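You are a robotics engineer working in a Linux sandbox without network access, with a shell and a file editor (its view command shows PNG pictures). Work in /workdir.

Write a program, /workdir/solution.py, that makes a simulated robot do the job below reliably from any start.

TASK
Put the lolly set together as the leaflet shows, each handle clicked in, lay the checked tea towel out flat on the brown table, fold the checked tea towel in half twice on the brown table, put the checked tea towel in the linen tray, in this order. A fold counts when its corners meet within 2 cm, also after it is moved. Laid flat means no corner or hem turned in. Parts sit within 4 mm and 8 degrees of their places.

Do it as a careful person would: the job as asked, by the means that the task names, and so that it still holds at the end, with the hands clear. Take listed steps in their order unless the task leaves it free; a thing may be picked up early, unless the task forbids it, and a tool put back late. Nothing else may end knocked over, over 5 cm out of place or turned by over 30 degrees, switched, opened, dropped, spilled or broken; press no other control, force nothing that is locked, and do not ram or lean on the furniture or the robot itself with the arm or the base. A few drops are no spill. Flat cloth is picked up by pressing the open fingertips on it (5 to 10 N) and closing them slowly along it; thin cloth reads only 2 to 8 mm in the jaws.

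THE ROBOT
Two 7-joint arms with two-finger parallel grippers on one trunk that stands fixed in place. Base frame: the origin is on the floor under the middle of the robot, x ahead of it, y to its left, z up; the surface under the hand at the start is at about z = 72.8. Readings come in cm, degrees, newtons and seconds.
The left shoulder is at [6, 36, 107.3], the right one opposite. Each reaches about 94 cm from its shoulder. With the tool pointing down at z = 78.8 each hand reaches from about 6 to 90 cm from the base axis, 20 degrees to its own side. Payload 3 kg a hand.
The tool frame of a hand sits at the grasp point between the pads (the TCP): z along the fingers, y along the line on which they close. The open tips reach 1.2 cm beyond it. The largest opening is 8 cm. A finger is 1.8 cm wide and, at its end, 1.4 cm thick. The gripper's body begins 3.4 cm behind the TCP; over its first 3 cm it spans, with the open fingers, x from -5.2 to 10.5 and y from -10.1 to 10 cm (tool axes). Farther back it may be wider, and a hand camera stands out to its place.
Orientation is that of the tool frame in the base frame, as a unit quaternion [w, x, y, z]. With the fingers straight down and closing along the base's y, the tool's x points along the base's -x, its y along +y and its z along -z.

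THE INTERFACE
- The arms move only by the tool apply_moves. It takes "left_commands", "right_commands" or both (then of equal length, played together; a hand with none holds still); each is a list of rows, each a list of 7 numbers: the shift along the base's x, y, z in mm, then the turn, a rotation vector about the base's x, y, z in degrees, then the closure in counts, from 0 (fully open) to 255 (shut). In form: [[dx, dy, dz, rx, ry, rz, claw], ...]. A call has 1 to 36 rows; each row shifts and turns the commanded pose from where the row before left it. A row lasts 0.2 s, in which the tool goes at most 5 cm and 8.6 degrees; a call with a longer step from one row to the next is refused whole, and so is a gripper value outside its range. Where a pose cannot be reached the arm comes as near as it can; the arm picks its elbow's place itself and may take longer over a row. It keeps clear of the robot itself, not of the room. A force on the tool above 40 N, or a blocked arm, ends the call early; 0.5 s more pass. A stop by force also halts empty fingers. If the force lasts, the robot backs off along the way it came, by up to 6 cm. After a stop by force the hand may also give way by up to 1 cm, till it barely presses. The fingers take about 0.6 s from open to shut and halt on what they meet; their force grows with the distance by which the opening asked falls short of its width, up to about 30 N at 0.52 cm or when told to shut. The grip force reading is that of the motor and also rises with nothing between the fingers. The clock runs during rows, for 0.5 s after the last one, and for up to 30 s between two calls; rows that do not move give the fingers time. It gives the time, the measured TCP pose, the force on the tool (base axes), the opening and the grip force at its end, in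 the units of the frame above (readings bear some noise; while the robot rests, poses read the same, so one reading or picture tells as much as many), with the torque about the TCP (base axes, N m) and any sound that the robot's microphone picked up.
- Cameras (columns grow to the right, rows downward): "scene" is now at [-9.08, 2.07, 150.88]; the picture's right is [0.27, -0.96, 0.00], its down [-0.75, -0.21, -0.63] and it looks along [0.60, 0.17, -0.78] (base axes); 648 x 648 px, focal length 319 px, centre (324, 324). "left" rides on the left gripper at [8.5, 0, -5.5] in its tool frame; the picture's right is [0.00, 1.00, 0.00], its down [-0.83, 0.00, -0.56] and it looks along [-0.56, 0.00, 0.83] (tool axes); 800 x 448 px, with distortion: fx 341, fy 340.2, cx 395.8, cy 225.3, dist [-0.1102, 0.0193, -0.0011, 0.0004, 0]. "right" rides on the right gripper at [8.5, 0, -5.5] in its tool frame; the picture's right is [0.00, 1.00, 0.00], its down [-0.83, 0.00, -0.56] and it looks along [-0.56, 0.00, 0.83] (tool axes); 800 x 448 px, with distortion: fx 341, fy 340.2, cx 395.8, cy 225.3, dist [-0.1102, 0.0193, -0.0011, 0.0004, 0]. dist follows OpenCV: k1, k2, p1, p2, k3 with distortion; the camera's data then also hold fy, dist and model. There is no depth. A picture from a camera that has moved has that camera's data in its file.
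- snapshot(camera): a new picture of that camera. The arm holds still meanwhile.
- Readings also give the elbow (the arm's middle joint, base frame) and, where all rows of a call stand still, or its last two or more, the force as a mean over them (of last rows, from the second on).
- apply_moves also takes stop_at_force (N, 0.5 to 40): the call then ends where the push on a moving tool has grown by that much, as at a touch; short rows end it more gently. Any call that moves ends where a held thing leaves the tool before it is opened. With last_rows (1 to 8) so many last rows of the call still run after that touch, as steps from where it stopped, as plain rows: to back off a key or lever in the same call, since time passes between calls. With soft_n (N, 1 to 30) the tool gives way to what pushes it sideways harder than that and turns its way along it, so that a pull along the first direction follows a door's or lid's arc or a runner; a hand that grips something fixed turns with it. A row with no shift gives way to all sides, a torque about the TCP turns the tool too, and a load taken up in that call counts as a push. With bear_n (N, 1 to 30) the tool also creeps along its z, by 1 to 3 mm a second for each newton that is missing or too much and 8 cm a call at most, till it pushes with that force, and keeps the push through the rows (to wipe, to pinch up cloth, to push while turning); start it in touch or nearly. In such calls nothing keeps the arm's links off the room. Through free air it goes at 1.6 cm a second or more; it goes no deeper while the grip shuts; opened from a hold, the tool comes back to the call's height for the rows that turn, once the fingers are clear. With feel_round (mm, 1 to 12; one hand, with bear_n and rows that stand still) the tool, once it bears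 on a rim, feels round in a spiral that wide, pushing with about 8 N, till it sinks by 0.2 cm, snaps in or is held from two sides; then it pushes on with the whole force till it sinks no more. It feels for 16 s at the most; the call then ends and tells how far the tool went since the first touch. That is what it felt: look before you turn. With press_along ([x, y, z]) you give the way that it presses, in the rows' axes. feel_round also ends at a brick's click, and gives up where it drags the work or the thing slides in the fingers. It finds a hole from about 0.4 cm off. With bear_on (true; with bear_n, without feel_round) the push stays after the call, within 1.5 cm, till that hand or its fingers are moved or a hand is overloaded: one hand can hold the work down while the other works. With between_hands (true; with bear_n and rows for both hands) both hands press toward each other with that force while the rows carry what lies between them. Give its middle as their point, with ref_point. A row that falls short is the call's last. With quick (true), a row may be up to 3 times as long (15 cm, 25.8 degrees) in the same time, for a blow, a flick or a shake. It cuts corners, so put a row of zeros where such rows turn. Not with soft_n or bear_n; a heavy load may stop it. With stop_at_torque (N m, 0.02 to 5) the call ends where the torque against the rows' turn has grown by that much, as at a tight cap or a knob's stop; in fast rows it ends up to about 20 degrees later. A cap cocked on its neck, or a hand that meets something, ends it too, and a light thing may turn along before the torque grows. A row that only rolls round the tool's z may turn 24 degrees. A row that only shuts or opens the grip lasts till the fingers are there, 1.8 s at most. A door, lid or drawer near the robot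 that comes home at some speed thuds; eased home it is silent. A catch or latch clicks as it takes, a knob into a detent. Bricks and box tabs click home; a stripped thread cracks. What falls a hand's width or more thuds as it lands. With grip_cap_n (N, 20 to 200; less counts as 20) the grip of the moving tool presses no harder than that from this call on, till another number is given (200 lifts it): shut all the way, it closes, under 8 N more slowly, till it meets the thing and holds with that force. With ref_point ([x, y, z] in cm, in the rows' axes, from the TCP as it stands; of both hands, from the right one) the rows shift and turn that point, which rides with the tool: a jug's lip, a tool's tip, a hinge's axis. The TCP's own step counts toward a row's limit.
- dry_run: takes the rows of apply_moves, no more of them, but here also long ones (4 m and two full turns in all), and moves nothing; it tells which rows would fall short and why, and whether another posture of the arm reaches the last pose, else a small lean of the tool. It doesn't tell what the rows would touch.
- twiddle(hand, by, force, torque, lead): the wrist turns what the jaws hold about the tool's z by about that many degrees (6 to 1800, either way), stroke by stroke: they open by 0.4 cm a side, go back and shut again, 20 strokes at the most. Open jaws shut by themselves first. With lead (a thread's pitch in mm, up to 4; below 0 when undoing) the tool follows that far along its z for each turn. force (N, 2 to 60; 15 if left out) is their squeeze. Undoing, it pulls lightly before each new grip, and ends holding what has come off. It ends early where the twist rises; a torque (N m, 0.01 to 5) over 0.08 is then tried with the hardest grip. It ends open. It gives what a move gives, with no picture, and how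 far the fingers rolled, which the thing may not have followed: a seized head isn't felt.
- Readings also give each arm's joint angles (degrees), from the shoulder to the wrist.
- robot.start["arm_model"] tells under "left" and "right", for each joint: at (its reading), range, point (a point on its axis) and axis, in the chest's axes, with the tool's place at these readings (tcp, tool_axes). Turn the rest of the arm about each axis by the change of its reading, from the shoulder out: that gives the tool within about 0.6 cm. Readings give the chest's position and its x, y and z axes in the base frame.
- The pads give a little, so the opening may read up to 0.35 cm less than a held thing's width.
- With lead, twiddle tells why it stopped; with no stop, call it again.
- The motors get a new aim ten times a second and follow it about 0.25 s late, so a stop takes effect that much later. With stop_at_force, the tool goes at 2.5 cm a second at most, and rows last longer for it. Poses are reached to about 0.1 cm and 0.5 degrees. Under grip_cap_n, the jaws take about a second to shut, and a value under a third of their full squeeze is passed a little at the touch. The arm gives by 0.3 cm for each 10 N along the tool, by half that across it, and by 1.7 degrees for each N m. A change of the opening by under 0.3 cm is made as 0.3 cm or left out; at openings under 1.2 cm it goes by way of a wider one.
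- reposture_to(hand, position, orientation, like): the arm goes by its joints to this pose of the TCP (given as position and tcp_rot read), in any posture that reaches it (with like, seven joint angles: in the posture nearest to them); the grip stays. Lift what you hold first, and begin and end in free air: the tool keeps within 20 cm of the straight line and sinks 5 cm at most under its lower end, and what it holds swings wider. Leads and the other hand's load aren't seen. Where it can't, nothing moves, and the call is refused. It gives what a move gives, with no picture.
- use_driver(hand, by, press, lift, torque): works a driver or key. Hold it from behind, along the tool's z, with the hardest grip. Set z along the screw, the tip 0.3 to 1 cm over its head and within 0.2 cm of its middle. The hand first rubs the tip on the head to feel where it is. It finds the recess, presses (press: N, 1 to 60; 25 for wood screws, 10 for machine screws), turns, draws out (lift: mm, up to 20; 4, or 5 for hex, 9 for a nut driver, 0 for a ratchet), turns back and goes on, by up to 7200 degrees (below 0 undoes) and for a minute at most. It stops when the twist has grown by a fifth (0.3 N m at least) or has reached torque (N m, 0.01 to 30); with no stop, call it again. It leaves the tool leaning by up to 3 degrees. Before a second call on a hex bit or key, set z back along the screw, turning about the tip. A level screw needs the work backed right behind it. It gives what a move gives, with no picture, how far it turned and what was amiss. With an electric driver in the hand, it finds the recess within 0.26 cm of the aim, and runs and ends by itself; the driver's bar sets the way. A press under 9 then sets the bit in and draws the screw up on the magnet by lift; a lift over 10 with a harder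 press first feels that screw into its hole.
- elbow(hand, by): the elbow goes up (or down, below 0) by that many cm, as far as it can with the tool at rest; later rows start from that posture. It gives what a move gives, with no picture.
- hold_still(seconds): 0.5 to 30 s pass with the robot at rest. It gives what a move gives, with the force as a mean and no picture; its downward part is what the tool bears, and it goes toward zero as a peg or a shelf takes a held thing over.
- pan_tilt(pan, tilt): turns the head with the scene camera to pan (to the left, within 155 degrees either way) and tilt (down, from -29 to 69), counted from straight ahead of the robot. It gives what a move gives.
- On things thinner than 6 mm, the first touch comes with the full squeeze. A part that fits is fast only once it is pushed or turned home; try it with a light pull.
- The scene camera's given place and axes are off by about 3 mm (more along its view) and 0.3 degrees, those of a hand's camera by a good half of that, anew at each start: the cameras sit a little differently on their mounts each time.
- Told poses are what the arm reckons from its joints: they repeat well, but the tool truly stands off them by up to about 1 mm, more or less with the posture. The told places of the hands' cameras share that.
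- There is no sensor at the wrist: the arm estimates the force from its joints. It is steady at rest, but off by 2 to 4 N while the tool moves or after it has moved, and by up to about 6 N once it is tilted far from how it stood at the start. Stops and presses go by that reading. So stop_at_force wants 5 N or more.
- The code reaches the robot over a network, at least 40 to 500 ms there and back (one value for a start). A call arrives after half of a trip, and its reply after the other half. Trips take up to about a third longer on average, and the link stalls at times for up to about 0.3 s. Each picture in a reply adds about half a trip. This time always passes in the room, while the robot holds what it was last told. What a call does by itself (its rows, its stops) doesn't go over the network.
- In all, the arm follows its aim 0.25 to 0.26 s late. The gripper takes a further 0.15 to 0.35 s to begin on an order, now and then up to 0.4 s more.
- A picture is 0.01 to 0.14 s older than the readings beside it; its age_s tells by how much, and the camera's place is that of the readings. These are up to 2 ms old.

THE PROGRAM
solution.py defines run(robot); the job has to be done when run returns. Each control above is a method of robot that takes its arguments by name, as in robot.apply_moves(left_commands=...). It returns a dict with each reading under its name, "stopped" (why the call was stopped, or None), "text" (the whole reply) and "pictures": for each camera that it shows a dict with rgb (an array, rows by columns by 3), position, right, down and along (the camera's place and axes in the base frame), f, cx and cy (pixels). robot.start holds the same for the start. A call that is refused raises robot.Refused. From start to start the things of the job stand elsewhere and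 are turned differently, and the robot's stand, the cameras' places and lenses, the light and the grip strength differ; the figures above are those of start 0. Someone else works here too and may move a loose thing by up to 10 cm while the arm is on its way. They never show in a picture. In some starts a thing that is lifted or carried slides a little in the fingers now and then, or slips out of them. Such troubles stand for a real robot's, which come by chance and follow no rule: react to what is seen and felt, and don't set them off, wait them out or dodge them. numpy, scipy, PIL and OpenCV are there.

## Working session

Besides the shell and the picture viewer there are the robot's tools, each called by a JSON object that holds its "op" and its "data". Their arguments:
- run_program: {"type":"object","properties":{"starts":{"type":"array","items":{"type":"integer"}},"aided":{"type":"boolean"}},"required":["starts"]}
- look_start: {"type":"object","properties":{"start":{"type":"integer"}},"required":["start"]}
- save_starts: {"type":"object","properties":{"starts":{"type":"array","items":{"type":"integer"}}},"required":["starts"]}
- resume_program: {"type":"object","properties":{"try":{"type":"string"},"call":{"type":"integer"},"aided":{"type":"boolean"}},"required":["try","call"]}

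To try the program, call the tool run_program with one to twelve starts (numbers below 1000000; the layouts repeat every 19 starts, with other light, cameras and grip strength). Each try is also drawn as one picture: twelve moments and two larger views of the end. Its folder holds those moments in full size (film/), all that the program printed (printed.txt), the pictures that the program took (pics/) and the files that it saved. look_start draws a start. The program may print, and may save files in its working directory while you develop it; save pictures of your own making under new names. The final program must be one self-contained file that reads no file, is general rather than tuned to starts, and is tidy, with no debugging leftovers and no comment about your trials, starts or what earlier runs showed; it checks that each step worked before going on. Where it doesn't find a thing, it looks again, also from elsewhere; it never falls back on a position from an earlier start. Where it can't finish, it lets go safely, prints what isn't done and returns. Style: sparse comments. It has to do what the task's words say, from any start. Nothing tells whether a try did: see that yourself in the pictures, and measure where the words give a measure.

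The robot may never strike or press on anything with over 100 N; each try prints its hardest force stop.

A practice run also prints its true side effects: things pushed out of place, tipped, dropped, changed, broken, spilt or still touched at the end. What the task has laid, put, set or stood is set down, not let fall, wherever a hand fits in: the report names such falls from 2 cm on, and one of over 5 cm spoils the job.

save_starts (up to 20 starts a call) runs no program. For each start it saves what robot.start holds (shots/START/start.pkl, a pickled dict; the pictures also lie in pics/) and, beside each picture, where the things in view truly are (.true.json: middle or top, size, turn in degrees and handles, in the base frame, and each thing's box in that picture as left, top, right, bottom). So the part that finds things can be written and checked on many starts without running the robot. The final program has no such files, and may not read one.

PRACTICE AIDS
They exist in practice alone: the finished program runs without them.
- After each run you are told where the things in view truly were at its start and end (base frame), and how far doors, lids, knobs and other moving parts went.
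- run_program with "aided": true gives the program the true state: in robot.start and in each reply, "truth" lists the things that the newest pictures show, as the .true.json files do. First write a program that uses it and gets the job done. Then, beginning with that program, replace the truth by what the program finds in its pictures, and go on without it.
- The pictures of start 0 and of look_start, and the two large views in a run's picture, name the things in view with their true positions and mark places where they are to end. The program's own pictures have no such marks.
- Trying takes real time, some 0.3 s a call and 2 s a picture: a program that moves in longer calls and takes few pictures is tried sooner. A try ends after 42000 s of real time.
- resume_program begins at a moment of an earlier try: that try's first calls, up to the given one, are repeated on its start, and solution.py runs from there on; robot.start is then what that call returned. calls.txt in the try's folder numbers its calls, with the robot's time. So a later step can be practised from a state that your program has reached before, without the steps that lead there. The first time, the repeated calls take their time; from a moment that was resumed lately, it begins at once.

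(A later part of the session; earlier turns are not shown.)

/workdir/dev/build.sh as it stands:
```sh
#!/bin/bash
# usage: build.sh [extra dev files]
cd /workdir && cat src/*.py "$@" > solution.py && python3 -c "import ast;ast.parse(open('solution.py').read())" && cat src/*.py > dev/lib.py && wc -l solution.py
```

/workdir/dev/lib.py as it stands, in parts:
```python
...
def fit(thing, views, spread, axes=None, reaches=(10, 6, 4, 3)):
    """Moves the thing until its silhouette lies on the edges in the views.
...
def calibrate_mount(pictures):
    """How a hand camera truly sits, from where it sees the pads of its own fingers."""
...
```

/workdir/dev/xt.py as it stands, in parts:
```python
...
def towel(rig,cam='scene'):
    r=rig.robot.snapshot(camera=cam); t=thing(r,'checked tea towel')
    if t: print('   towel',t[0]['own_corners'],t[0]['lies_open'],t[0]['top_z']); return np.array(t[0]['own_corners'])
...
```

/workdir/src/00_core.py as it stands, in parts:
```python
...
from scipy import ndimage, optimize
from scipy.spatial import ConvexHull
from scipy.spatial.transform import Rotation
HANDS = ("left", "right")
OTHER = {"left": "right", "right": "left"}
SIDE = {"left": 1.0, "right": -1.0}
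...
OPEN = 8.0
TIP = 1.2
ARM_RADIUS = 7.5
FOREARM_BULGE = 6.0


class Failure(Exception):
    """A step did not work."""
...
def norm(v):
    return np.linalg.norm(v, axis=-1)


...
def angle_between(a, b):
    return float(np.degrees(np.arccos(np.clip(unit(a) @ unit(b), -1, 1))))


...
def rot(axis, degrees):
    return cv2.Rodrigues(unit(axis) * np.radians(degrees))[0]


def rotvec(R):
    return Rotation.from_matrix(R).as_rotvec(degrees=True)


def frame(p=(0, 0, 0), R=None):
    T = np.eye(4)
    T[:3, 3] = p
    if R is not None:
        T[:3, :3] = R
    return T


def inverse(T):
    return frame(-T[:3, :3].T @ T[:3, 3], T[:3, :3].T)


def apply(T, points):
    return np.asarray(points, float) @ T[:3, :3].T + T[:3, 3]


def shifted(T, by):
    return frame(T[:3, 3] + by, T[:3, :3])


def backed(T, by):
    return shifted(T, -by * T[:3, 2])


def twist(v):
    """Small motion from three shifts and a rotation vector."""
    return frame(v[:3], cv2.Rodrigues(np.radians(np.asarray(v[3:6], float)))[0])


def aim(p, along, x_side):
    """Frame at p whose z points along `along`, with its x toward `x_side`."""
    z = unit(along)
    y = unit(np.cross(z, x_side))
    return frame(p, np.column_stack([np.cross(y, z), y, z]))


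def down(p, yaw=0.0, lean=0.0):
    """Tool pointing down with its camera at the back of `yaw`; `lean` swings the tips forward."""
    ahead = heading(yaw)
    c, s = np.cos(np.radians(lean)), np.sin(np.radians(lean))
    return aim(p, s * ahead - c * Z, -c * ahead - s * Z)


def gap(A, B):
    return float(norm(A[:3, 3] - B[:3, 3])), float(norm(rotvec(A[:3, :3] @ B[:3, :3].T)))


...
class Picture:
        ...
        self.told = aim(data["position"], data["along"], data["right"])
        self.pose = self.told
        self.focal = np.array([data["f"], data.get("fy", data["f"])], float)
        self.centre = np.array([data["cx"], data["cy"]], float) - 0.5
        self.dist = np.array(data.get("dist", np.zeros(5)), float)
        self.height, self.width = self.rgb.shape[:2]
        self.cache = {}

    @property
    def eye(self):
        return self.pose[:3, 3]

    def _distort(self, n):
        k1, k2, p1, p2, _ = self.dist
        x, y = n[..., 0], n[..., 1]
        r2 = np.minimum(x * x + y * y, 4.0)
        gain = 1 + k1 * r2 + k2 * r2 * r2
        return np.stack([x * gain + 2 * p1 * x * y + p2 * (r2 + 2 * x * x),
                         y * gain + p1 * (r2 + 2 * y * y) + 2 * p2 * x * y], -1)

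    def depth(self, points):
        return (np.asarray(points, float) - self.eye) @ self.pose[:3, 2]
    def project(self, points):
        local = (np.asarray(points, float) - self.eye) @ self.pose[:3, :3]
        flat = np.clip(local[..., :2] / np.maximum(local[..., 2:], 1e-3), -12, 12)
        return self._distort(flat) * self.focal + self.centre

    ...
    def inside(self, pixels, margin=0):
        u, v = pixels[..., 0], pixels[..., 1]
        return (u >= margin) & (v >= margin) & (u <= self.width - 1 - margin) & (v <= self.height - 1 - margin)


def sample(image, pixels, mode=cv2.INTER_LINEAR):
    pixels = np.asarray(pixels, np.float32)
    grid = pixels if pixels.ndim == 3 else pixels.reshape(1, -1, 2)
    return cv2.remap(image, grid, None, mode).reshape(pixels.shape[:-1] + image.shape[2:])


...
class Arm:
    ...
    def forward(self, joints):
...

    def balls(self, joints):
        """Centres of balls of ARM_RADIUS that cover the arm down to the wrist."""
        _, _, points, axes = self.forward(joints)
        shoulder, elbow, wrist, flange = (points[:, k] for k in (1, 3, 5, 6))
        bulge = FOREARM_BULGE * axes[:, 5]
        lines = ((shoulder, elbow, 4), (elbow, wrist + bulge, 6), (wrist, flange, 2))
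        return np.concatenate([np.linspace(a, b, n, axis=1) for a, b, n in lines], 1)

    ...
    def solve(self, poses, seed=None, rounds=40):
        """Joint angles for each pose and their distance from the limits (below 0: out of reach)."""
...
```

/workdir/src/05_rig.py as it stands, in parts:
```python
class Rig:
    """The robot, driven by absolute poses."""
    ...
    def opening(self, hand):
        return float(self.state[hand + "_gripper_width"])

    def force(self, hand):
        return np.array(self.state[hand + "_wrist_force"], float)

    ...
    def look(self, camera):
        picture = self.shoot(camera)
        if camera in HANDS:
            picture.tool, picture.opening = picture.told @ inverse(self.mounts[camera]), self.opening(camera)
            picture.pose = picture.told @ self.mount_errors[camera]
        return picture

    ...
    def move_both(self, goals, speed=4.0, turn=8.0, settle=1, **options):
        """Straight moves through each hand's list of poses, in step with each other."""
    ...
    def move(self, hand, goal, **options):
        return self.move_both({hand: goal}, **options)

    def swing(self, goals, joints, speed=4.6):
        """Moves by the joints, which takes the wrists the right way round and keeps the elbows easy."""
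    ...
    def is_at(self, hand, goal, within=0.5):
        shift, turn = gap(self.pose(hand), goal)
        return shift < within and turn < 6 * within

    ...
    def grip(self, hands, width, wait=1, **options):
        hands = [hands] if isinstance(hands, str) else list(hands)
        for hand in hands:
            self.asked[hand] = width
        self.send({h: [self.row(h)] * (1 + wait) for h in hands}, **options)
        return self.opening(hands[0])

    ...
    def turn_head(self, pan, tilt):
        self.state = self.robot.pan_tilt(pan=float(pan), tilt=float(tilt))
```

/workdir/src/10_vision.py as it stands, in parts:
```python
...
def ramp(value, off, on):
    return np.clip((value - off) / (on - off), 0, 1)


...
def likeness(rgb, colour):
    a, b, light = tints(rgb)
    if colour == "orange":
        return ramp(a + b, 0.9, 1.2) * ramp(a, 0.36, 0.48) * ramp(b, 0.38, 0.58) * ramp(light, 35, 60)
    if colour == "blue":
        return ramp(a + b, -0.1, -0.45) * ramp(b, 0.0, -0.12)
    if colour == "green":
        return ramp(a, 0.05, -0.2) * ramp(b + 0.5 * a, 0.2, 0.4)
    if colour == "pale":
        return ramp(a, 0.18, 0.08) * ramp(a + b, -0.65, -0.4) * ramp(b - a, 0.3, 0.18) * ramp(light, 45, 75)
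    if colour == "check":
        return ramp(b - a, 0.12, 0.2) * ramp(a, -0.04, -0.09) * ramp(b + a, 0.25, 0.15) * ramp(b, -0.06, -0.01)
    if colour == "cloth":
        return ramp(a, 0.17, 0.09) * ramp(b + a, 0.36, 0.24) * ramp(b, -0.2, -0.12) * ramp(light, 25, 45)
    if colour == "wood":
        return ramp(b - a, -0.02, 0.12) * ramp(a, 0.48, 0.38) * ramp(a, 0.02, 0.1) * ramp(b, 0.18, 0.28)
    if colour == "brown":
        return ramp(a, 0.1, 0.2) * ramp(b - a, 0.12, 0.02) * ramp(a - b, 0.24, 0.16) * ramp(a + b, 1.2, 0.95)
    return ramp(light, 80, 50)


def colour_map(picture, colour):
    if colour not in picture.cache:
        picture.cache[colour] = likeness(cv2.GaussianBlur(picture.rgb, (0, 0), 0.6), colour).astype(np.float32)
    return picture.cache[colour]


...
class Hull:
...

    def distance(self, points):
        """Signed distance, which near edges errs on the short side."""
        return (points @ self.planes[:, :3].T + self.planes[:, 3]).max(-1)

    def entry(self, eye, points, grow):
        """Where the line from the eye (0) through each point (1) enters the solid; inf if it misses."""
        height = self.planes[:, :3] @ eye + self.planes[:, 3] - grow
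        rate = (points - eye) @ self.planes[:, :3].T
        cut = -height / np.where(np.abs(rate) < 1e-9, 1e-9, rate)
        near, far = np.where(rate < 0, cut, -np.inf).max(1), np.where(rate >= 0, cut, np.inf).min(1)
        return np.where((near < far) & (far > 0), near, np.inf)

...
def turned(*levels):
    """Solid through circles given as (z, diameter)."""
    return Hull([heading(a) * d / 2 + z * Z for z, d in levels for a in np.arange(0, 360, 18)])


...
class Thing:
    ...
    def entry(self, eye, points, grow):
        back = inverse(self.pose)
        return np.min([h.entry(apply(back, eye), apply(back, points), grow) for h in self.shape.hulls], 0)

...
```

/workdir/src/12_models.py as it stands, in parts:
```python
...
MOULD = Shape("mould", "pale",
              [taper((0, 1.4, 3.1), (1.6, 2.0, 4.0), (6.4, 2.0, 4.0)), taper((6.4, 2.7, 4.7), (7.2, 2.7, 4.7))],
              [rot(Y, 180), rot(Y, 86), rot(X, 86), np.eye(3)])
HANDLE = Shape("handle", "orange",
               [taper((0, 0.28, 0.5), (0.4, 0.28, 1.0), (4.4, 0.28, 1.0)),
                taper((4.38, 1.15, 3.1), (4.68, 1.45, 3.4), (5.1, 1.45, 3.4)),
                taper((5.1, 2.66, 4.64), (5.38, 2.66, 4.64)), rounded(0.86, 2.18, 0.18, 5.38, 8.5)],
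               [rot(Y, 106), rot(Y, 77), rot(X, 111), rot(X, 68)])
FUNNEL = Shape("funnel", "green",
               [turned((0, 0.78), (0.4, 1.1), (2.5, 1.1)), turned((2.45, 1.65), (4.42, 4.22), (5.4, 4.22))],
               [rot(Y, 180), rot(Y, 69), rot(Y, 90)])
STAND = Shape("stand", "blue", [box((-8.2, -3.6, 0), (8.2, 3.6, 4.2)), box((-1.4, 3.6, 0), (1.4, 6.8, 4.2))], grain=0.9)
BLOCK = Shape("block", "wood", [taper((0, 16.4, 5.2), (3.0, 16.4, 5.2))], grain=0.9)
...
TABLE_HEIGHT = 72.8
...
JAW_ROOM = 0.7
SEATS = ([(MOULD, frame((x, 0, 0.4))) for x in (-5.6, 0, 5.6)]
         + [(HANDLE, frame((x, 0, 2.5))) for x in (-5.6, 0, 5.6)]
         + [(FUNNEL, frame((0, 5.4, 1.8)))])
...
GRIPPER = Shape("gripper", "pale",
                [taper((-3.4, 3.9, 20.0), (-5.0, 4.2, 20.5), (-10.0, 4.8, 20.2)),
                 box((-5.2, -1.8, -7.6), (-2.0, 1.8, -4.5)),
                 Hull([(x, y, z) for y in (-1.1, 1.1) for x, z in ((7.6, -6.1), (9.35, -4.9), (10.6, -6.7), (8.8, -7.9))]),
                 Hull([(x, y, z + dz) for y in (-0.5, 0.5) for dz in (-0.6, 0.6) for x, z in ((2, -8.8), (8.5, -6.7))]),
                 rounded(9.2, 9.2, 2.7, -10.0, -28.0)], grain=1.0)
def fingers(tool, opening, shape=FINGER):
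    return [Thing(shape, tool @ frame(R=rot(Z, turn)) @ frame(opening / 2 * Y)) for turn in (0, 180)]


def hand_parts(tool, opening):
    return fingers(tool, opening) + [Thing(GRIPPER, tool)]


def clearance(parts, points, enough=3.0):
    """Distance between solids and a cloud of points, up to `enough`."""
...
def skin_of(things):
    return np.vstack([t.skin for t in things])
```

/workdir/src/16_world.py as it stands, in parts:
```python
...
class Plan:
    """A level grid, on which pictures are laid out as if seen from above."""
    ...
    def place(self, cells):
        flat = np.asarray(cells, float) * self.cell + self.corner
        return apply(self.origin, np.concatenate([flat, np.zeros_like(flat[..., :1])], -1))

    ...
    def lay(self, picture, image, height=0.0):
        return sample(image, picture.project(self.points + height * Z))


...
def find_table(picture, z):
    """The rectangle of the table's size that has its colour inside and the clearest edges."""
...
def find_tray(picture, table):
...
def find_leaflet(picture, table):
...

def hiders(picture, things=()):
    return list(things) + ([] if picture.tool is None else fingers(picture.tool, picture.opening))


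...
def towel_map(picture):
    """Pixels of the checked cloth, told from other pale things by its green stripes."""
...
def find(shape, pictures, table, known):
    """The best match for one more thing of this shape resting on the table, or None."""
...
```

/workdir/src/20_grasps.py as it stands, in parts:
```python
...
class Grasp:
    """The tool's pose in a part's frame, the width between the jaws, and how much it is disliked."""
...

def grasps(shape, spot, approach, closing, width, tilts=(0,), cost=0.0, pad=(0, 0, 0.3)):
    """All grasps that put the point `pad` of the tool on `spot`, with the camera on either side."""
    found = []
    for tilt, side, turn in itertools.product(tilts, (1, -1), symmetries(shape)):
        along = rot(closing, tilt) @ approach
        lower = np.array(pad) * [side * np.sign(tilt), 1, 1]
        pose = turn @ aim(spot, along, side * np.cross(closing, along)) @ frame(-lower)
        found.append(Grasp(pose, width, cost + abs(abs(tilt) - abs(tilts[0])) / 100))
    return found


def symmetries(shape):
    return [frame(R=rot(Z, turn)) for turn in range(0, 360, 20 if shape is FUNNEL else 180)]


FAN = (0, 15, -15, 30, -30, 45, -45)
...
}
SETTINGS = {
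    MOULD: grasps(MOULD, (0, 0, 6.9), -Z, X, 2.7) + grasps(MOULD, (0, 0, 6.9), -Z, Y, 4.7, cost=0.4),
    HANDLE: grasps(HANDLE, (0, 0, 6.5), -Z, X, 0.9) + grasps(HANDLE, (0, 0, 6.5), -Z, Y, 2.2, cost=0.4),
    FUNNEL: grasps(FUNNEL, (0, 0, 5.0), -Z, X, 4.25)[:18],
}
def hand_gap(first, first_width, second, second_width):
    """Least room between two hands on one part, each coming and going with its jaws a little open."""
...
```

```bash
cd /workdir && python3 - <<'E'
s=open('src/00_core.py').read()
s=s.replace('''        bulge = FOREARM_BULGE * axes[:, 5]
        lines = ((shoulder, elbow, 4), (elbow, wrist + bulge, 6), (wrist, flange, 2))
''','''        lines = ((shoulder, elbow, 4), (elbow, wrist, 6), (wrist - 3 * axes[:, 5], wrist + 3 * axes[:, 5], 2),
                 (flange - 11 * tool[..., 2], flange - 3 * tool[..., 2], 2))
''').replace("_, _, points, axes = self.forward(joints)\n        shoulder","_, tool, points, axes = self.forward(joints)\n        shoulder").replace("FOREARM_BULGE = 6.0\n","").replace("ARM_RADIUS = 7.5","ARM_RADIUS = 7.0")
open('src/00_core.py','w').write(s)
s=open('src/20_grasps.py').read()
s=s.replace(''', cost=0.0, pad=(0, 0, 0.3)):
    """All grasps that put the point `pad` of the tool on `spot`, with the camera on either side."""''',''', cost=0.0):
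    """All grasps that put the middle of the pads on `spot`, with the camera on either side."""''')
s=s.replace('''        lower = np.array(pad) * [side * np.sign(tilt), 1, 1]
        pose = turn @ aim(spot, along, side * np.cross(closing, along)) @ frame(-lower)
''','''        pose = turn @ backed(aim(spot, along, side * np.cross(closing, along)), 0.3)
''')
a=s.index('FAN =');b=s.index('SETTINGS =')
s=s[:a]+'''FAN = (0, 15, -15, 30, -30)
PICKS = {
    MOULD: (grasps(MOULD, (0, 0, 2.0), Z, X, 2.0, (0, 15, 30, 45))
            + grasps(MOULD, (0, 0, 2.0), Z, Y, 4.0, (0, 15, 30, 45), 0.1)
            + grasps(MOULD, (0, 0, 2.2), X, Y, 4.0, FAN, 0.2)
            + grasps(MOULD, (0, 0, 6.8), X, Y, 4.7, FAN, 0.3)
            + grasps(MOULD, (0, -1.2, 2.6), Y, X, 2.0, FAN, 0.2)
            + grasps(MOULD, (0, 0, 6.9), -Z, X, 2.7, (0, 15, 30))
            + grasps(MOULD, (0, 0, 6.9), -Z, Y, 4.7, (0, 15, 30), 0.1)),
    HANDLE: (grasps(HANDLE, (-0.3, 0, 7.1), X, Y, 2.2, FAN + (45, 58))
             + grasps(HANDLE, (-0.3, 0, 5.25), X, Y, 4.64, FAN + (45, 58), 0.15)
             + grasps(HANDLE, (0, 0, 2.2), X, Y, 1.0, FAN + (40,), 0.5)
             + grasps(HANDLE, (0, -0.3, 7.1), Y, X, 0.9, FAN)),
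    FUNNEL: (grasps(FUNNEL, (0, 0, 4.1), Z, X, 4.25, (40, 46))
             + grasps(FUNNEL, (0, 0, 1.0), Z, X, 1.1, (45, 25), 0.4)
             + grasps(FUNNEL, (0, 0, 4.9), Y, X, 4.25, (0, 20, -20, -40), 0.1)),
}
RELAYS = {
    MOULD: (grasps(MOULD, (0, -1.0, 4.5), Y, X, 2.0, (0, 10, -10))
            + grasps(MOULD, (0, -0.7, 2.6), Y, X, 2.0, (30, 60), 0.1)),
    HANDLE: (grasps(HANDLE, (0, 0, 2.2), Y, X, 0.3, (25, 10, 50, 70))
             + grasps(HANDLE, (-0.5, 0, 5.1), X, Y, 4.64, (-30, -45), 0.4)),
    FUNNEL: (grasps(FUNNEL, (0, 0, 1.1), Y, X, 1.1, (15, 5, 40, 65))
             + grasps(FUNNEL, (0, -0.2, 4.7), Y, X, 4.25, (45,), 0.4)),
}
'''+s[b:]
open('src/20_grasps.py','w').write(s)
s=open('src/10_vision.py').read()
s=s.replace('''        return ramp(a + b, 0.9, 1.2) * ramp(a, 0.36, 0.48) * ramp(b, 0.38, 0.58) * ramp(light, 35, 60)
''','''        a, b = (v * (1 + 0.45 * ramp(light, 190, 245)) for v in (a, b))
        return ramp(a + b, 0.9, 1.2) * ramp(a, 0.36, 0.48) * ramp(b, 0.38, 0.58) * ramp(light, 35, 60)
''')
s=s.replace('''    def distance(self, points):
        return self.shape.distance(apply(inverse''','''    @property
    def lowest(self):
        return float(apply(self.pose, self.shape.corners)[:, 2].min())

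    def distance(self, points):
        return self.shape.distance(apply(inverse''')
open('src/10_vision.py','w').write(s)
E
cat > src/18_room.py <<'E'
class Room:
    """What stands where, and moves of the arms that keep clear of it."""

    def __init__(self, rig):
        self.rig = rig
        self.table = self.tray = self.leaflet = self.stand = self.block = None
        self.loose, self.seated, self.carried = [], {}, {}
        self.heap = np.zeros((0, 3))

    @property
    def z(self):
        return TABLE_HEIGHT if self.table is None else self.table.pose[2, 3]

    def things(self, but=None):
        fixed = [self.tray, self.leaflet, self.stand, self.block]
        return [t for t in fixed + self.loose + list(self.seated.values()) if t is not None and t is not but]

    def obstacles(self, but=None):
        return np.vstack([np.zeros((1, 3))] + [t.skin for t in self.things(but)])

    def set_height(self, z):
        rise = (z - self.z) * Z
        for thing in [self.table] + self.things():
            thing.pose = shifted(thing.pose, rise)

    def hand_room(self, parts, points):
        return min(clearance(parts, points), *(p.lowest - self.z for p in parts))

    def arm_room(self, hand, joints, points):
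        balls = self.rig.arms[hand].balls(joints)[0]
        high = points[points[:, 2] > balls[:, 2].min() - ARM_RADIUS - 4]
        return norm(balls[:, None] - high).min(initial=balls[:, 2].min() - self.z) - ARM_RADIUS

    def room_between(self, joints):
        """Distance from each arm to the other arm and hand."""
        balls = {h: self.rig.arms[h].balls(joints[h])[0] for h in HANDS}
        room = norm(balls["left"][:, None] - balls["right"]).min() - 2 * ARM_RADIUS
        for hand in HANDS:
            body = Thing(GRIPPER, self.rig.arms[hand].tool_at(joints[hand]))
            room = min(room, body.distance(balls[OTHER[hand]]).min() - ARM_RADIUS)
        return room

    def solids(self, hand, tool):
        parts = hand_parts(tool, self.rig.asked[hand])
        if hand in self.carried:
            shape, hold = self.carried[hand]
            parts.append(Thing(shape, tool @ inverse(hold)))
        return parts

    def swing_room(self, first, last):
        rig, points, room = self.rig, self.obstacles(), np.inf
        for share in np.linspace(0.06, 0.94, 14):
            joints = {h: first[h] + share * (last[h] - first[h]) if h in last else rig.joints(h) for h in HANDS}
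            parts = {h: self.solids(h, rig.arms[h].tool_at(joints[h])) for h in HANDS}
            room = min(room, self.room_between(joints), clearance(parts["left"], skin_of(parts["right"])),
                       *(min(self.hand_room(parts[h], points), self.arm_room(h, joints[h], points)) for h in last))
        return room

    def travel(self, goals, seeds=None):
        """Takes the hands to their goals, by way of a greater height where things are in the way."""
        rig, best = self.rig, None
        ends = {h: rig.arms[h].solve(goal, (seeds or {}).get(h))[0][0] for h, goal in goals.items()}
        for level in (0, 18, 24, 31, 38, 46):
            starts, highs, first, last, slack = {}, {}, {}, {}, 1.0
            for hand, goal in goals.items():
                starts[hand], highs[hand] = (shifted(p, max(0, self.z + level - p[2, 3]) * Z) for p in (rig.pose(hand), goal))
                (first[hand], last[hand]), slacks = rig.arms[hand].solve(
                    [starts[hand], highs[hand]], np.array([rig.joints(hand), ends[hand]]))
                slack = min(slack, *slacks)
            room = self.swing_room(first, last) if slack >= 0 else -9.0
            if best is None or room > best[0] + 0.1:
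                best = room, starts, highs, last
            if room > 2.0:
                break
        room, starts, highs, last = best
        log("travel", list(goals), round(room, 1), level)  #D
        if room < 0.5:
            raise Failure("there is no clear way for the arms")
        self.go(starts)
        self.check(rig.swing(highs, last), highs)
        self.go(goals)

    def go(self, goals, **options):
        if not all(self.rig.is_at(h, goal, 0.03) for h, goal in goals.items()):
            self.check(self.rig.move_both(goals, **options), goals)

    def check(self, stopped, goals):
        if stopped:
            raise Failure(f"a move was stopped: {stopped}")
        if not all(self.rig.is_at(h, goal, 0.6) for h, goal in goals.items()):
            log(self.rig.state["text"])  #D
            raise Failure("a hand did not get to its goal")

    def park(self, hands=HANDS):
        self.travel({h: down([42, 50 * SIDE[h], self.z + 48], 0, 20) for h in hands})

    def vantage(self, hand, target, distance, yaw, lean=-12):
        """The reachable pose nearest to the wished one from which a hand's camera looks at the target."""
        poses, costs = [], []
        for turn, tilt, scale in itertools.product((0, 20, -20, 45, -45), (0, 12, -12, 24, -24, 40), (1, 0.8, 1.2)):
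            tool = down((0, 0, 0), yaw + turn, lean + tilt)
            camera = tool @ self.rig.mounts[hand]
            poses.append(shifted(tool, target - scale * distance * camera[:3, 2] - camera[:3, 3]))
            costs.append(abs(turn) + abs(tilt) + 60 * abs(scale - 1))
        joints, slack = self.rig.arms[hand].solve(poses)
        points = self.obstacles()
        for k in np.argsort(costs + 2 * np.maximum(22 - slack, 0)):
            if slack[k] > 3 and min(self.hand_room(hand_parts(poses[k], OPEN), points),
                                    self.arm_room(hand, joints[k], points)) > 2.5:
                return poses[k]
        return None

    def look_at(self, hand, target, distance, yaws, lean=-12):
        pictures = []
        for yaw in yaws:
            pose = self.vantage(hand, target, distance, yaw, lean)
            if pose is not None:
                self.travel({hand: pose})
                pictures.append(self.rig.look(hand))
        return pictures

    def calibrate_cameras(self):
        pictures = {h: [] for h in HANDS}
        for width in (5.0, 1.5):
            self.rig.grip(HANDS, width)
            for hand in HANDS:
                pictures[hand].append(self.rig.look(hand))
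        for hand in HANDS:
            error, share = calibrate_mount(pictures[hand])
            log("mount", error[:3, 3], share)  #D
            if share > 0.4:
                self.rig.mount_errors[hand] = error

    def find_furniture(self):
        for pan, tilt in ((0, 45), (15, 40), (-15, 50)):
            self.rig.turn_head(pan, tilt)
            picture = self.rig.look("scene")
            self.table = self.table or find_table(picture, self.z)
            if self.table:
                self.tray = self.tray or find_tray(picture, self.table)
                self.leaflet = self.leaflet or find_leaflet(picture, self.table)
                self.heap = find_heap(picture, self.table)
            if self.tray and self.leaflet:
                return
        if self.table is None:
            raise Failure("the table was not found")

    def free_spots(self, xs, ys):
        """Places on the table and the distance of each from its rim and from the nearest thing."""
        spots = Plan(frame(self.z * Z), xs, ys, 2.0).points.reshape(-1, 3)
        local = apply(inverse(self.table.pose), spots)
        rim = np.min([local[:, 0], 70 - local[:, 0], 64 - np.abs(local[:, 1])], 0)
        return spots, rim, cKDTree(np.vstack([self.obstacles(), self.heap])[:, :2]).query(spots[:, :2])[0]


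E
cat > src/22_lolly.py <<'E'
# ---------------------------------------------------------------- the lolly set

class Assembly:
    """The right hand picks each part, the left holds it while the right takes it anew, the right sets it in."""

    def __init__(self, room):
        self.room, self.rig = room, room.rig

    def run(self):
        self.survey()
        for _ in range(12):
            try:
                for index in range(len(SEATS)):
                    if index not in self.room.seated:
                        self.fill(index)
            except Failure as trouble:
                print(f"Lolly set: {trouble}; looking again.")
                self.recover()
            self.survey()
            if len(self.room.seated) == len(SEATS):
                return
        raise Failure("the lolly set is not complete")

    def seat(self, index):
        return self.room.stand.pose @ SEATS[index][1]

    def survey(self):
        room = self.room
        for across, distance, yaws in ((-31, 50, (45, 0, -45)), (-45, 42, (20, -25)), (-8, 46, (60, 15)), (-31, 40, (75, -70))):
            if distance == 50:
                pictures = []
            pictures += room.look_at("right", apply(room.table.pose, [24, across, 0]), distance, yaws)
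            self.take_stock(pictures)
            log("stock", list(room.seated), [(t.shape.name, t.middle, round(angle_between(t.pose[:3, 2], Z))) for t in room.things()[2:]], room.z)  #D
            if room.stand and len(room.loose) + len(room.seated) == len(SEATS):
                return
        if room.stand is None:
            raise Failure("the lolly stand was not found")

    def take_stock(self, pictures):
        room = self.room
        first = room.stand is None
        room.stand, room.block, room.loose, room.seated = None, None, [], {}
        room.stand = find(STAND, pictures, room.table, room.things())
        if room.stand is None:
            return
        if first:
            fit(room.stand, [(p, hiders(p)) for p in pictures], (1, 1, 1, 0, 0, 3), reaches=(4, 3))
            height = room.stand.pose[2, 3]
            room.set_height(height)
        room.stand.pose[2, 3] = room.z
        room.block = find(BLOCK, pictures, room.table, room.things())
        expected = [Thing(shape, self.seat(k)) for k, (shape, _) in enumerate(SEATS)]
        for index in reversed(range(len(SEATS))):
            if coverage(expected[index], pictures, room.things()) > 0.55:
                room.seated[index] = expected[index]
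        for index in reversed(range(len(SEATS))):
            part = None if index in room.seated else find(SEATS[index][0], pictures, room.table, room.things())
            if part:
                room.loose.append(part)

    def fill(self, index):
        shape = SEATS[index][0]
        settings = [g for g in SETTINGS[shape] if self.setting_pose(index, g.pose, g.width)]
        if not settings:
            raise Failure(f"the place of a {shape.name} is out of reach")
        relays = [Grasp(r.pose, r.width, r.cost + self.next_grasp(r, settings)[0]) for r in RELAYS[shape]]
        plans = [plan for part in self.room.loose if part.shape is shape for plan in self.pick_plans(part, relays)]
        if not plans:
            raise Failure(f"no {shape.name} can be picked up")
        _, part, pick, joints = min(plans, key=lambda plan: plan[0])
        log("fill", index, "cost", _, part.middle, pick.pose[:3, 3], pick.pose[:3, 2], pick.width)  #D
        self.pick(part, pick, joints)
        self.hand_over("right", relays)
        self.hand_over("left", settings)
        self.insert(index)

    @staticmethod
    def next_grasp(held, choices):
        """The best grasp for the second hand beside the first, with its cost."""
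        best = (np.inf, None)
        for grasp in sorted(choices, key=lambda g: g.cost):
            if grasp.cost >= best[0]:
                break
            cost = grasp.cost + tightness(hand_gap(held.pose, held.width, grasp.pose, grasp.width), 1.0)
            if cost < best[0]:
                best = cost, grasp
        return best

    def pick_plans(self, part, relays):
        room = self.room
        picks = [g for g in PICKS[part.shape] if (part.pose @ g.pose)[2, 2] < -0.6]
        tools = [self.pick_pose(part, g) for g in picks]
        if not picks:
            return []
        joints, slack = self.rig.arms["right"].solve(tools)
        slack = np.minimum(slack, self.rig.arms["right"].solve([backed(t, 10) for t in tools], joints)[1])
        points, plans = room.obstacles(part), []
        costs = [g.cost + max(20 - s, 0) / 30 for g, s in zip(picks, slack)]
        for k in np.argsort(costs):
            if slack[k] < 4 or any(plan[0] <= costs[k] for plan in plans):
                continue
            parts = [p for back in (0, 3, 6, 10) for p in hand_parts(backed(tools[k], back), picks[k].width + 2 * JAW_ROOM)]
            free = min(clearance(parts, points), parts[2].lowest - room.z, room.arm_room("right", joints[k], points))
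            cost = costs[k] + tightness(free, 1.2) + 0.5 * (clearance(parts, room.heap) < 0)
            if np.isfinite(cost):
                cost += self.next_grasp(picks[k], relays)[0]
            if np.isfinite(cost):
                plans.append((cost, part, picks[k], joints[k]))
        return plans

    def pick_pose(self, part, grasp):
        tool = part.pose @ grasp.pose
        lowest = min(f.lowest for f in fingers(tool, grasp.width + 2 * JAW_ROOM))
        return shifted(tool, max(0.0, self.room.z + 0.15 - lowest) * Z)

    def pick(self, part, grasp, joints):
        room, rig = self.room, self.rig
        rig.asked["right"] = grasp.width + 2 * JAW_ROOM
        room.travel({"right": backed(self.pick_pose(part, grasp), 10)}, {"right": joints})
        planned, views = part.pose, []
        for back in (3.0, 0.0):
            picture = rig.look("right")
            views.append((picture, hiders(picture, room.things())))
            share = fit(part, views[-1:], (0.6, 0.6, 0.05, 0, 0, 6), reaches=(14, 8, 4, 3))
            log("  pick look", round(share, 2), part.middle, gap(part.pose, planned))  #D
            if share < 0.45 or norm(apply(planned, part.shape.middle) - part.middle) > 0.9:
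                raise Failure(f"a {part.shape.name} is not where it was")
            if back:
                room.go({"right": backed(self.pick_pose(part, grasp), back)}, speed=2.0)
        tool = self.pick_pose(part, grasp)
        rig.move("right", tool, speed=0.5, stop_at_force=8)
        if not rig.is_at("right", tool, 0.4):
            raise Failure(f"the fingers met something on the way to a {part.shape.name}")
        self.close_on("right", part, grasp)
        room.loose.remove(part)
        room.go({"right": shifted(backed(rig.pose("right"), 3), 7 * Z)}, speed=2.5)

    def close_on(self, hand, part, grasp):
        width = self.rig.grip(hand, 0.0)
        log("  closed", hand, width, grasp.width, self.rig.force(hand))  #D
        if not max(grasp.width - 0.5, 0.05) < width < grasp.width + 0.4:
            self.rig.grip(hand, grasp.width + 2 * JAW_ROOM)
            raise Failure(f"the {hand} hand did not get hold of a {part.shape.name}")
        self.room.carried[hand] = part.shape, inverse(part.pose) @ self.rig.pose(hand)

    def watch(self, hand, pictures):
        """Finds how the part truly sits in the hand, where it may have slid or turned."""
        room, rig = self.room, self.rig
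        shape, hold = room.carried[hand]
        tool = pictures[0].tool
        views = [(p, hiders(p, room.things()) + hand_parts(rig.pose(OTHER[p.camera]), rig.opening(OTHER[p.camera])))
                 for p in pictures]
        best, top = None, 0.0
        slides = [(0, 0, 0)] + list(itertools.product((0, 0.7, -0.7), (0, 0.7, -0.5), (0, 18, -18)))[1:]
        for x, z, turn in slides:
            part = Thing(shape, tool @ twist([x, 0, z, 0, turn, 0]) @ inverse(hold))
            share = fit(part, views, (0.3, 0.08, 0.3, 1.5, 8, 1.5), tool, (16, 9, 5, 3))
            if share > top + 0.04:
                best, top = part, share
            if top > 0.65:
                break
        if top < 0.3:
            raise Failure(f"the {shape.name} is not to be seen in the {hand} hand")
        slip = inverse(tool) @ best.pose @ hold  #D
        log("  watch", hand, round(top, 2), slip[:3, 3], rotvec(slip[:3, :3]), (x, z, turn))  #D
        room.carried[hand] = shape, inverse(best.pose) @ tool
        return best

    def meeting(self, shape, holds):
        """A pose of the part, low over bare table, at which both hands reach their holds with ease."""
        room, rig = self.room, self.rig
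        spots, rim, free = room.free_spots((48, 70), (-22, 18))
        spot = spots[np.argmax(np.minimum(free, 12) + 0.7 * np.minimum(rim, 22) - 0.1 * norm(spots[:, :2] - [56, -5]))]
        left, right = holds["left"][:3, 2], holds["right"][:3, 2]
        level = aim((0, 0, 0), -Z, Y)[:3, :3] @ aim((0, 0, 0), right + left + 1e-3, right - left)[:3, :3].T
        body = skin_of(hand_parts(holds["left"], OPEN) + hand_parts(holds["right"], OPEN)) - shape.middle
        poses, costs = [], []
        for yaw, pitch, roll in itertools.product((0, 20, -20, 40, -40), (10, 30, -10, 50, -30), (0, 18, -18)):
            R = rot(Z, yaw) @ rot(Y, -pitch) @ rot(X, roll) @ level
            poses.append(frame(spot + max(17, 13.5 - (body @ R[2]).min()) * Z - R @ shape.middle, R))
            costs.append(0.15 * (abs(yaw) + abs(pitch) + abs(roll)) + poses[-1][2, 3])
        costs, joints = np.array(costs), {}
        for hand in HANDS:
            tools = [pose @ holds[hand] for pose in poses]
            joints[hand], slack = rig.arms[hand].solve(tools)
            slack = np.minimum(slack, rig.arms[hand].solve([backed(t, 12) for t in tools], joints[hand])[1])
            costs += np.where(slack < 4, np.inf, 1.5 * np.maximum(25 - slack, 0))
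            costs += 0.04 * np.abs(joints[hand] - rig.joints(hand)).max(1)
        points = room.obstacles()
        for k in np.argsort(costs)[:np.isfinite(costs).sum()]:
            chosen = {h: joints[h][k] for h in HANDS}
            parts = [p for h in HANDS for back in (0, 12) for p in hand_parts(backed(poses[k] @ holds[h], back), OPEN)]
            if min(room.room_between(chosen), room.hand_room(parts, points),
                   *(room.arm_room(h, chosen[h], points) for h in HANDS)) > 2:
                return poses[k], chosen
        raise Failure("the hands find no place to meet")

    def hand_over(self, giver, choices):
        room, rig, taker = self.room, self.rig, OTHER[giver]
        shape, hold = room.carried[giver]
        _, grasp = self.next_grasp(Grasp(hold, rig.opening(giver), 0), choices)
        if grasp is None:
            raise Failure(f"the {shape.name} leaves no room for the {taker} hand")
        pose, joints = self.meeting(shape, {giver: hold, taker: grasp.pose})
        log("  meet", giver, round(_, 2), pose[:3, 3], grasp.pose[:3, 3], grasp.pose[:3, 2], joints)  #D
        rig.asked[taker] = grasp.width + 2 * JAW_ROOM
        room.travel({giver: backed(pose @ hold, 5), taker: backed(pose @ grasp.pose, 10)}, joints)
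        room.go({giver: pose @ hold, taker: backed(pose @ grasp.pose, 6)})
        part = self.watch(giver, [rig.look(giver), rig.look(taker)])
        tool = part.pose @ grasp.pose
        if hand_gap(rig.pose(giver), rig.opening(giver), tool, grasp.width) < 0.05:
            raise Failure(f"the {shape.name} has slid too far in the {giver} hand")
        room.go({taker: backed(tool, 2)}, speed=2.0, settle=0)
        room.go({taker: tool}, speed=0.5, stop_at_force=9)
        self.close_on(taker, part, grasp)
        rig.grip(giver, rig.opening(giver) + 2 * JAW_ROOM)
        del room.carried[giver]
        room.go({giver: backed(rig.pose(giver), 4)}, speed=2.0, settle=0)
        room.go({giver: backed(rig.pose(giver), 7), taker: backed(rig.pose(taker), 4)})

    def setting_pose(self, index, hold, width):
        """The easiest tool pose, with its joints, that puts a part held in this way in its seat."""
        room, arm = self.room, self.rig.arms["right"]
        tools = [self.seat(index) @ turn @ hold for turn in symmetries(SEATS[index][0])]
        joints, slack = arm.solve(tools)
        slack = np.minimum(slack, arm.solve([shifted(t, 14 * Z) for t in tools], joints)[1])
        points, costs = room.obstacles(), []
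        for tool, q, s in zip(tools, joints, slack):
            free = min(room.hand_room(hand_parts(tool, width + 1.0), points), room.arm_room("right", q, points))
            costs.append(np.inf if s < 3 else tightness(free, 0.8) + max(25 - s, 0) / 20
                         + np.abs(q - self.rig.joints("right")).max() / 600)
        k = int(np.argmin(costs))
        return (tools[k], joints[k]) if np.isfinite(costs[k]) else None

    def follow_stand(self, picture, others):
        room, before = self.room, self.room.stand.pose
        views = [(picture, hiders(picture, room.things() + others))]
        share = fit(room.stand, views, (0.4, 0.4, 0, 0, 0, 2), reaches=(12, 6, 4, 3))
        log("  stand", round(share, 2), room.stand.pose[:3, 3] - before[:3, 3], gap(room.stand.pose, before)[1])  #D
        if share < 0.45:
            raise Failure("the stand is not where it was")
        for index, part in room.seated.items():
            part.pose = self.seat(index)

    def insert(self, index):
        room, rig = self.room, self.rig
        shape, hold = room.carried["right"]
        setting = self.setting_pose(index, hold, rig.opening("right"))
        if setting is None:
            raise Failure(f"the {shape.name} cannot be set in as it is held")
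        turn = inverse(self.seat(index)) @ setting[0] @ inverse(hold)

        def goal(height):
            return shifted(self.seat(index) @ turn @ room.carried["right"][1], height * Z)

        room.travel({"right": goal(DEPTHS[shape] + 6)}, {"right": setting[1]})
        for height in (DEPTHS[shape] + 1.0, DEPTHS[shape] + 0.4):
            picture = rig.look("right")
            self.follow_stand(picture, [self.watch("right", [picture])])
            room.go({"right": goal(height)}, speed=2.0)
        rig.move("right", goal(0.8), speed=0.5, settle=0, stop_at_force=8)
        log("  in", rig.place("right") - goal(0)[:3, 3], rig.force("right"), rig.state["stopped"])  #D
        rig.move("right", goal(-1.2), speed=0.12, stop_at_force=33 if shape is HANDLE else 7)
        log("  home", rig.place("right") - goal(0)[:3, 3], rig.force("right"), extra(rig))  #D
        rig.grip("right", rig.opening("right") + 1.0)
        del room.carried["right"]
        room.seated[index] = Thing(shape, self.seat(index))
        room.go({"right": shifted(rig.pose("right"), 9 * Z)}, speed=2.5)
        picture = rig.look("right")  #D
        part = Thing(shape, self.seat(index))  #D
        log("  after", fit(part, [(picture, hiders(picture, room.things(room.seated[index])))], (0.1, 0.1, 0.5, 2, 2, 2)), part.pose[:3, 3] - self.seat(index)[:3, 3])  #D

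    def recover(self):
        raise Failure("no recovery yet")


def tightness(room, enough):
    return np.inf if room < 0.12 else 2 * max(1 - room / enough, 0) ** 2


E
python3 - <<'E'
s=open('/workdir/src/16_world.py').read()
s=s.replace('''def hiders(''','''def find_heap(picture, table):
    """Points that fill the crumpled towel."""
    plan = Plan(table.pose, (0, 70), (-50, 64), 1.5)
    footprint = plan.lay(picture, towel_map(picture)) > 0.5
    return np.vstack([plan.points[footprint & (plan.lay(picture, towel_map(picture), z) > 0.5)] + z * Z for z in (0.5, 2, 3.5)])


def coverage(thing, pictures, others):
    """Share of the thing's unhidden outside that shows its colour."""
    inner = thing.middle + 0.85 * (thing.skin - thing.middle)
    seen = [np.zeros(1)]
    for picture in pictures:
        shown = picture.inside(picture.project(inner))
        for other in hiders(picture, others):
            shown &= other.entry(picture.eye, inner, 0.1) > 1
        if shown.any():
            seen.append(sample(colour_map(picture, thing.shape.colour), picture.project(inner[shown])))
    return float(np.concatenate(seen).mean())


def hiders(''')
open('/workdir/src/16_world.py','w').write(s)
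s=open('/workdir/src/00_core.py').read()
s=s.replace("import ConvexHull","import ConvexHull, cKDTree").replace('''    def balls(''','''    def tool_at(self, joints):
        p, R, _, _ = self.forward(joints)
        return frame(p[0], R[0])

    def balls(''')
open('/workdir/src/00_core.py','w').write(s)
s=open('/workdir/src/12_models.py').read()
s=s.replace("\nPAD =","DEPTHS = {MOULD: 3.8, HANDLE: 5.1, FUNNEL: 2.4}\n\nPAD =")
open('/workdir/src/12_models.py','w').write(s)
E
cat > src/01_dev.py <<'E'
import time, pickle  #D
np.set_printoptions(precision=2, suppress=True, linewidth=220)  #D
T0, CALLS, LOGFILE = time.time(), [0, 0.0], [None]  #D
def log(*a):  #D
    print(f"[{CALLS[0]} {CALLS[1]:.0f}s {time.time() - T0:.0f}r]", *(np.round(x, 2) if isinstance(x, (float, tuple)) and not any(isinstance(y, str) for y in np.ravel(x)) else x for x in a), file=LOGFILE[0], flush=True)  #D
def extra(rig):  #D
    return " | ".join(l for l in rig.state["text"].split("\n") if not l.startswith(("left_", "right_", "chest", "head", "clock")) and "joints allow" not in l)  #D
class Spy:  #D
    def __init__(self, robot):  #D
        self.robot, self.start, self.Refused, self.truth = robot, robot.start, robot.Refused, []  #D
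        LOGFILE[0] = open("log.txt", "w")  #D
    def __getattr__(self, name):  #D
        def call(**k):  #D
            CALLS[0] += 1  #D
            r = getattr(self.robot, name)(**k)  #D
            CALLS[1] = r.get("clock", CALLS[1]) or CALLS[1]  #D
            if name == "snapshot":  #D
                self.truth = r.get("truth") or []  #D
            return r  #D
        return call  #D
E
cat > src/90_run.py <<'E'
def run(robot):
    robot = Spy(robot)  #D
    room = Room(Rig(robot))
    room.go({h: shifted(room.rig.pose(h), [-4, 0, 10]) for h in HANDS})
    room.park()
    room.calibrate_cameras()
    room.find_furniture()
    Assembly(room).run()
E
dev/build.sh
```

```text
1421 solution.py
```

{"op": "run_program", "data": {"starts": [3,1], "aided": true}}

```text
start 3: the program crashed; ended at 43 s after 30 calls; force stops 0; side effects: lm mould0 is still touched; picture: runs/013_start3/film.png
truly, at the start (base frame, cm): lolly stand middle [63.0, -27.6, 74.4], turned -85.0 degrees; filling funnel middle [51.0, -14.8, 75.0], turned -75.0 degrees; lolly mould middle [49.4, -27.3, 75.9], turned -84.0 degrees; lolly mould middle [51.5, -33.3, 75.9], turned -75.0 degrees; lolly mould middle [51.5, -40.9, 75.9], turned -77.0 degrees; lolly handle middle [61.5, -1.7, 73.9], turned 158.0 degrees; lolly handle middle [60.4, -46.4, 73.9], turned 132.0 degrees; lolly handle middle [71.0, -12.3, 73.9], turned -178.0 degrees; checked tea towel middle [54.2, 15.1, 74.5], its own corners [[47.0, 10.7, 73.2], [54.8, 3.4, 72.3], [64.9, 24.6, 72.3], [46.8, 21.0, 74.9]], 21% lying open; brown table top [71.8, 11.7, 72.3], turned -79.0 degrees; tray top [53.4, 56.0, 72.9], turned -96.0 degrees; drying block middle [75.9, -26.7, 73.8], turned -79.0 degrees
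truly, at the end (base frame, cm): lolly stand middle [63.0, -27.6, 74.4], turned -85.0 degrees; filling funnel middle [51.0, -14.8, 75.0], turned -75.0 degrees; lolly mould middle [49.4, -27.3, 85.9], turned -85.0 degrees; lolly mould middle [51.5, -33.3, 75.9], turned -75.0 degrees; lolly mould middle [51.5, -40.9, 75.9], turned -77.0 degrees; lolly handle middle [61.5, -1.7, 73.9], turned 158.0 degrees; lolly handle middle [60.4, -46.4, 73.9], turned 132.0 degrees; lolly handle middle [71.0, -12.3, 73.9], turned -178.0 degrees; checked tea towel middle [54.2, 15.1, 74.5], its own corners [[47.0, 10.7, 73.2], [54.8, 3.4, 72.3], [64.9, 24.6, 72.3], [46.8, 21.0, 74.9]], 21% lying open; brown table top [71.8, 11.7, 72.3], turned -79.0 degrees; tray top [53.4, 56.0, 72.9], turned -96.0 degrees; drying block middle [75.9, -26.7, 73.8], turned -79.0 degrees
Lolly set: the hands find no place to meet; looking again.
Traceback (most recent call last):
  File "solution.py", line 1147, in run
    self.fill(index)
    ~~~~~~~~~^^^^^^^
  File "solution.py", line 1206, in fill
    self.hand_over("right", relays)
    ~~~~~~~~~~~~~~^^^^^^^^^^^^^^^^^
  File "solution.py", line 1337, in hand_over
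    pose, joints = self.meeting(shape, {giver: hold, taker: grasp.pose})
                   ~~~~~~~~~~~~^^^^^^^^^^^^^^^^^^^^^^^^^^^^^^^^^^^^^^^^^
  File "solution.py", line 1329, in meeting
    raise Failure("the hands find no place to meet")
<run_path>.Failure: the hands find no place to meet

During handling of the above exception, another exception occurred:

Traceback (most recent call last):
  File "solution.py", line 1421, in run
    Assembly(room).run()
    ~~~~~~~~~~~~~~~~~~^^
  File "solution.py", line 1150, in run
    self.recover()
    ~~~~~~~~~~~~^^
  File "solution.py", line 1407, in recover
    raise Failure("no recovery yet")
<run_path>.Failure: no recovery yet

start 1: the program crashed; ended at 46 s after 30 calls; force stops 0; side effects: lm mould0 is still touched; picture: runs/013_start1/film.png
truly, at the start (base frame, cm): 
truly, at the end (base frame, cm): 
Lolly set: the hands find no place to meet; looking again.
Traceback (most recent call last):
  File "solution.py", line 1147, in run
    self.fill(index)
    ~~~~~~~~~^^^^^^^
  File "solution.py", line 1206, in fill
    self.hand_over("right", relays)
    ~~~~~~~~~~~~~~^^^^^^^^^^^^^^^^^
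  File "solution.py", line 1337, in hand_over
    pose, joints = self.meeting(shape, {giver: hold, taker: grasp.pose})
                   ~~~~~~~~~~~~^^^^^^^^^^^^^^^^^^^^^^^^^^^^^^^^^^^^^^^^^
  File "solution.py", line 1329, in meeting
    raise Failure("the hands find no place to meet")
<run_path>.Failure: the hands find no place to meet

During handling of the above exception, another exception occurred:

Traceback (most recent call last):
  File "solution.py", line 1421, in run
    Assembly(room).run()
    ~~~~~~~~~~~~~~~~~~^^
  File "solution.py", line 1150, in run
    self.recover()
    ~~~~~~~~~~~~^^
  File "solution.py", line 1407, in recover
    raise Failure("no recovery yet")
<run_path>.Failure: no recovery yet
```

```bash
cd /workdir; tail -n 70 runs/013*/log.txt
```

```text
==> runs/013_start1/log.txt <==
[3 2s 3r] travel ['left', 'right'] 3.0 0
[11 10s 10r] mount [-0.05 -0.15  0.04] 0.68
[11 10s 10r] mount [0.09 0.01 0.28] 0.67
[13 12s 13r] travel ['right'] 3.0 0
[16 17s 16r] travel ['right'] 3.0 0
[19 21s 19r] travel ['right'] 3.0 0
[22 24s 25r] stock [] [('stand', array([ 57.63, -32.23,  75.06]), 0), ('block', array([ 67.94, -38.44,  74.4 ]), 0), ('funnel', array([ 48.46, -12.09,  75.36]), 180), ('handle', array([ 74.33, -18.56,  74.5 ]), 106), ('handle', array([ 71.08, -56.07,  74.44]), 106), ('handle', array([ 49.19, -52.5 ,  74.51]), 106), ('mould', array([ 46.94, -29.  ,  76.64]), 180), ('mould', array([ 41.59, -41.15,  76.54]), 180), ('mould', array([ 45.17, -36.06,  76.64]), 180)] 72.96
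[22 24s 27r] fill 0 cost 0.45 [ 46.94 -29.    76.64] [0.  0.  1.7] [0. 0. 1.] 2.0
[22 24s 28r] travel ['right'] 3.0 0
[25 38s 36r]   pick look 0.95 [ 47.09 -29.02  76.69] [0.16 0.19]
[27 40s 37r]   pick look 0.75 [ 46.66 -29.07  76.68] [0.29 0.09]
[29 44s 40r]   closed right 1.94 2.0 [-1.4 -0.8  0.2]

==> runs/013_start3/log.txt <==
[3 2s 3r] travel ['left', 'right'] 3.0 0
[11 10s 10r] mount [ 0.1  -0.15  0.34] 0.71
[11 10s 10r] mount [-0.12 -0.03 -0.14] 0.72
[13 12s 13r] travel ['right'] 3.0 0
[16 18s 17r] travel ['right'] 3.0 0
[19 22s 20r] travel ['right'] 3.0 0
[22 26s 26r] stock [] [('stand', array([ 63.04, -27.62,  74.38]), 0), ('block', array([ 75.98, -26.79,  73.83]), 0), ('funnel', array([ 51.06, -14.74,  75.11]), 180), ('handle', array([61.7 , -1.69, 73.9 ]), 106), ('handle', array([ 71.11, -12.37,  74.  ]), 106), ('handle', array([ 60.43, -46.56,  73.9 ]), 106), ('mould', array([ 49.34, -27.29,  75.89]), 180), ('mould', array([ 51.44, -33.32,  75.87]), 180), ('mould', array([ 51.41, -40.96,  75.86]), 180)] 72.28
[22 26s 28r] fill 0 cost 0.45 [ 49.34 -27.29  75.89] [0.  0.  1.7] [0. 0. 1.] 2.0
[22 26s 28r] travel ['right'] 3.0 0
[25 34s 33r]   pick look 0.97 [ 49.37 -27.31  75.85] [0.05 0.51]
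[27 37s 35r]   pick look 1.0 [ 49.38 -27.3   75.84] [0.06 0.34]
[29 41s 38r]   closed right 1.96 2.0 [ 1.1  0.2 -1.1]
```

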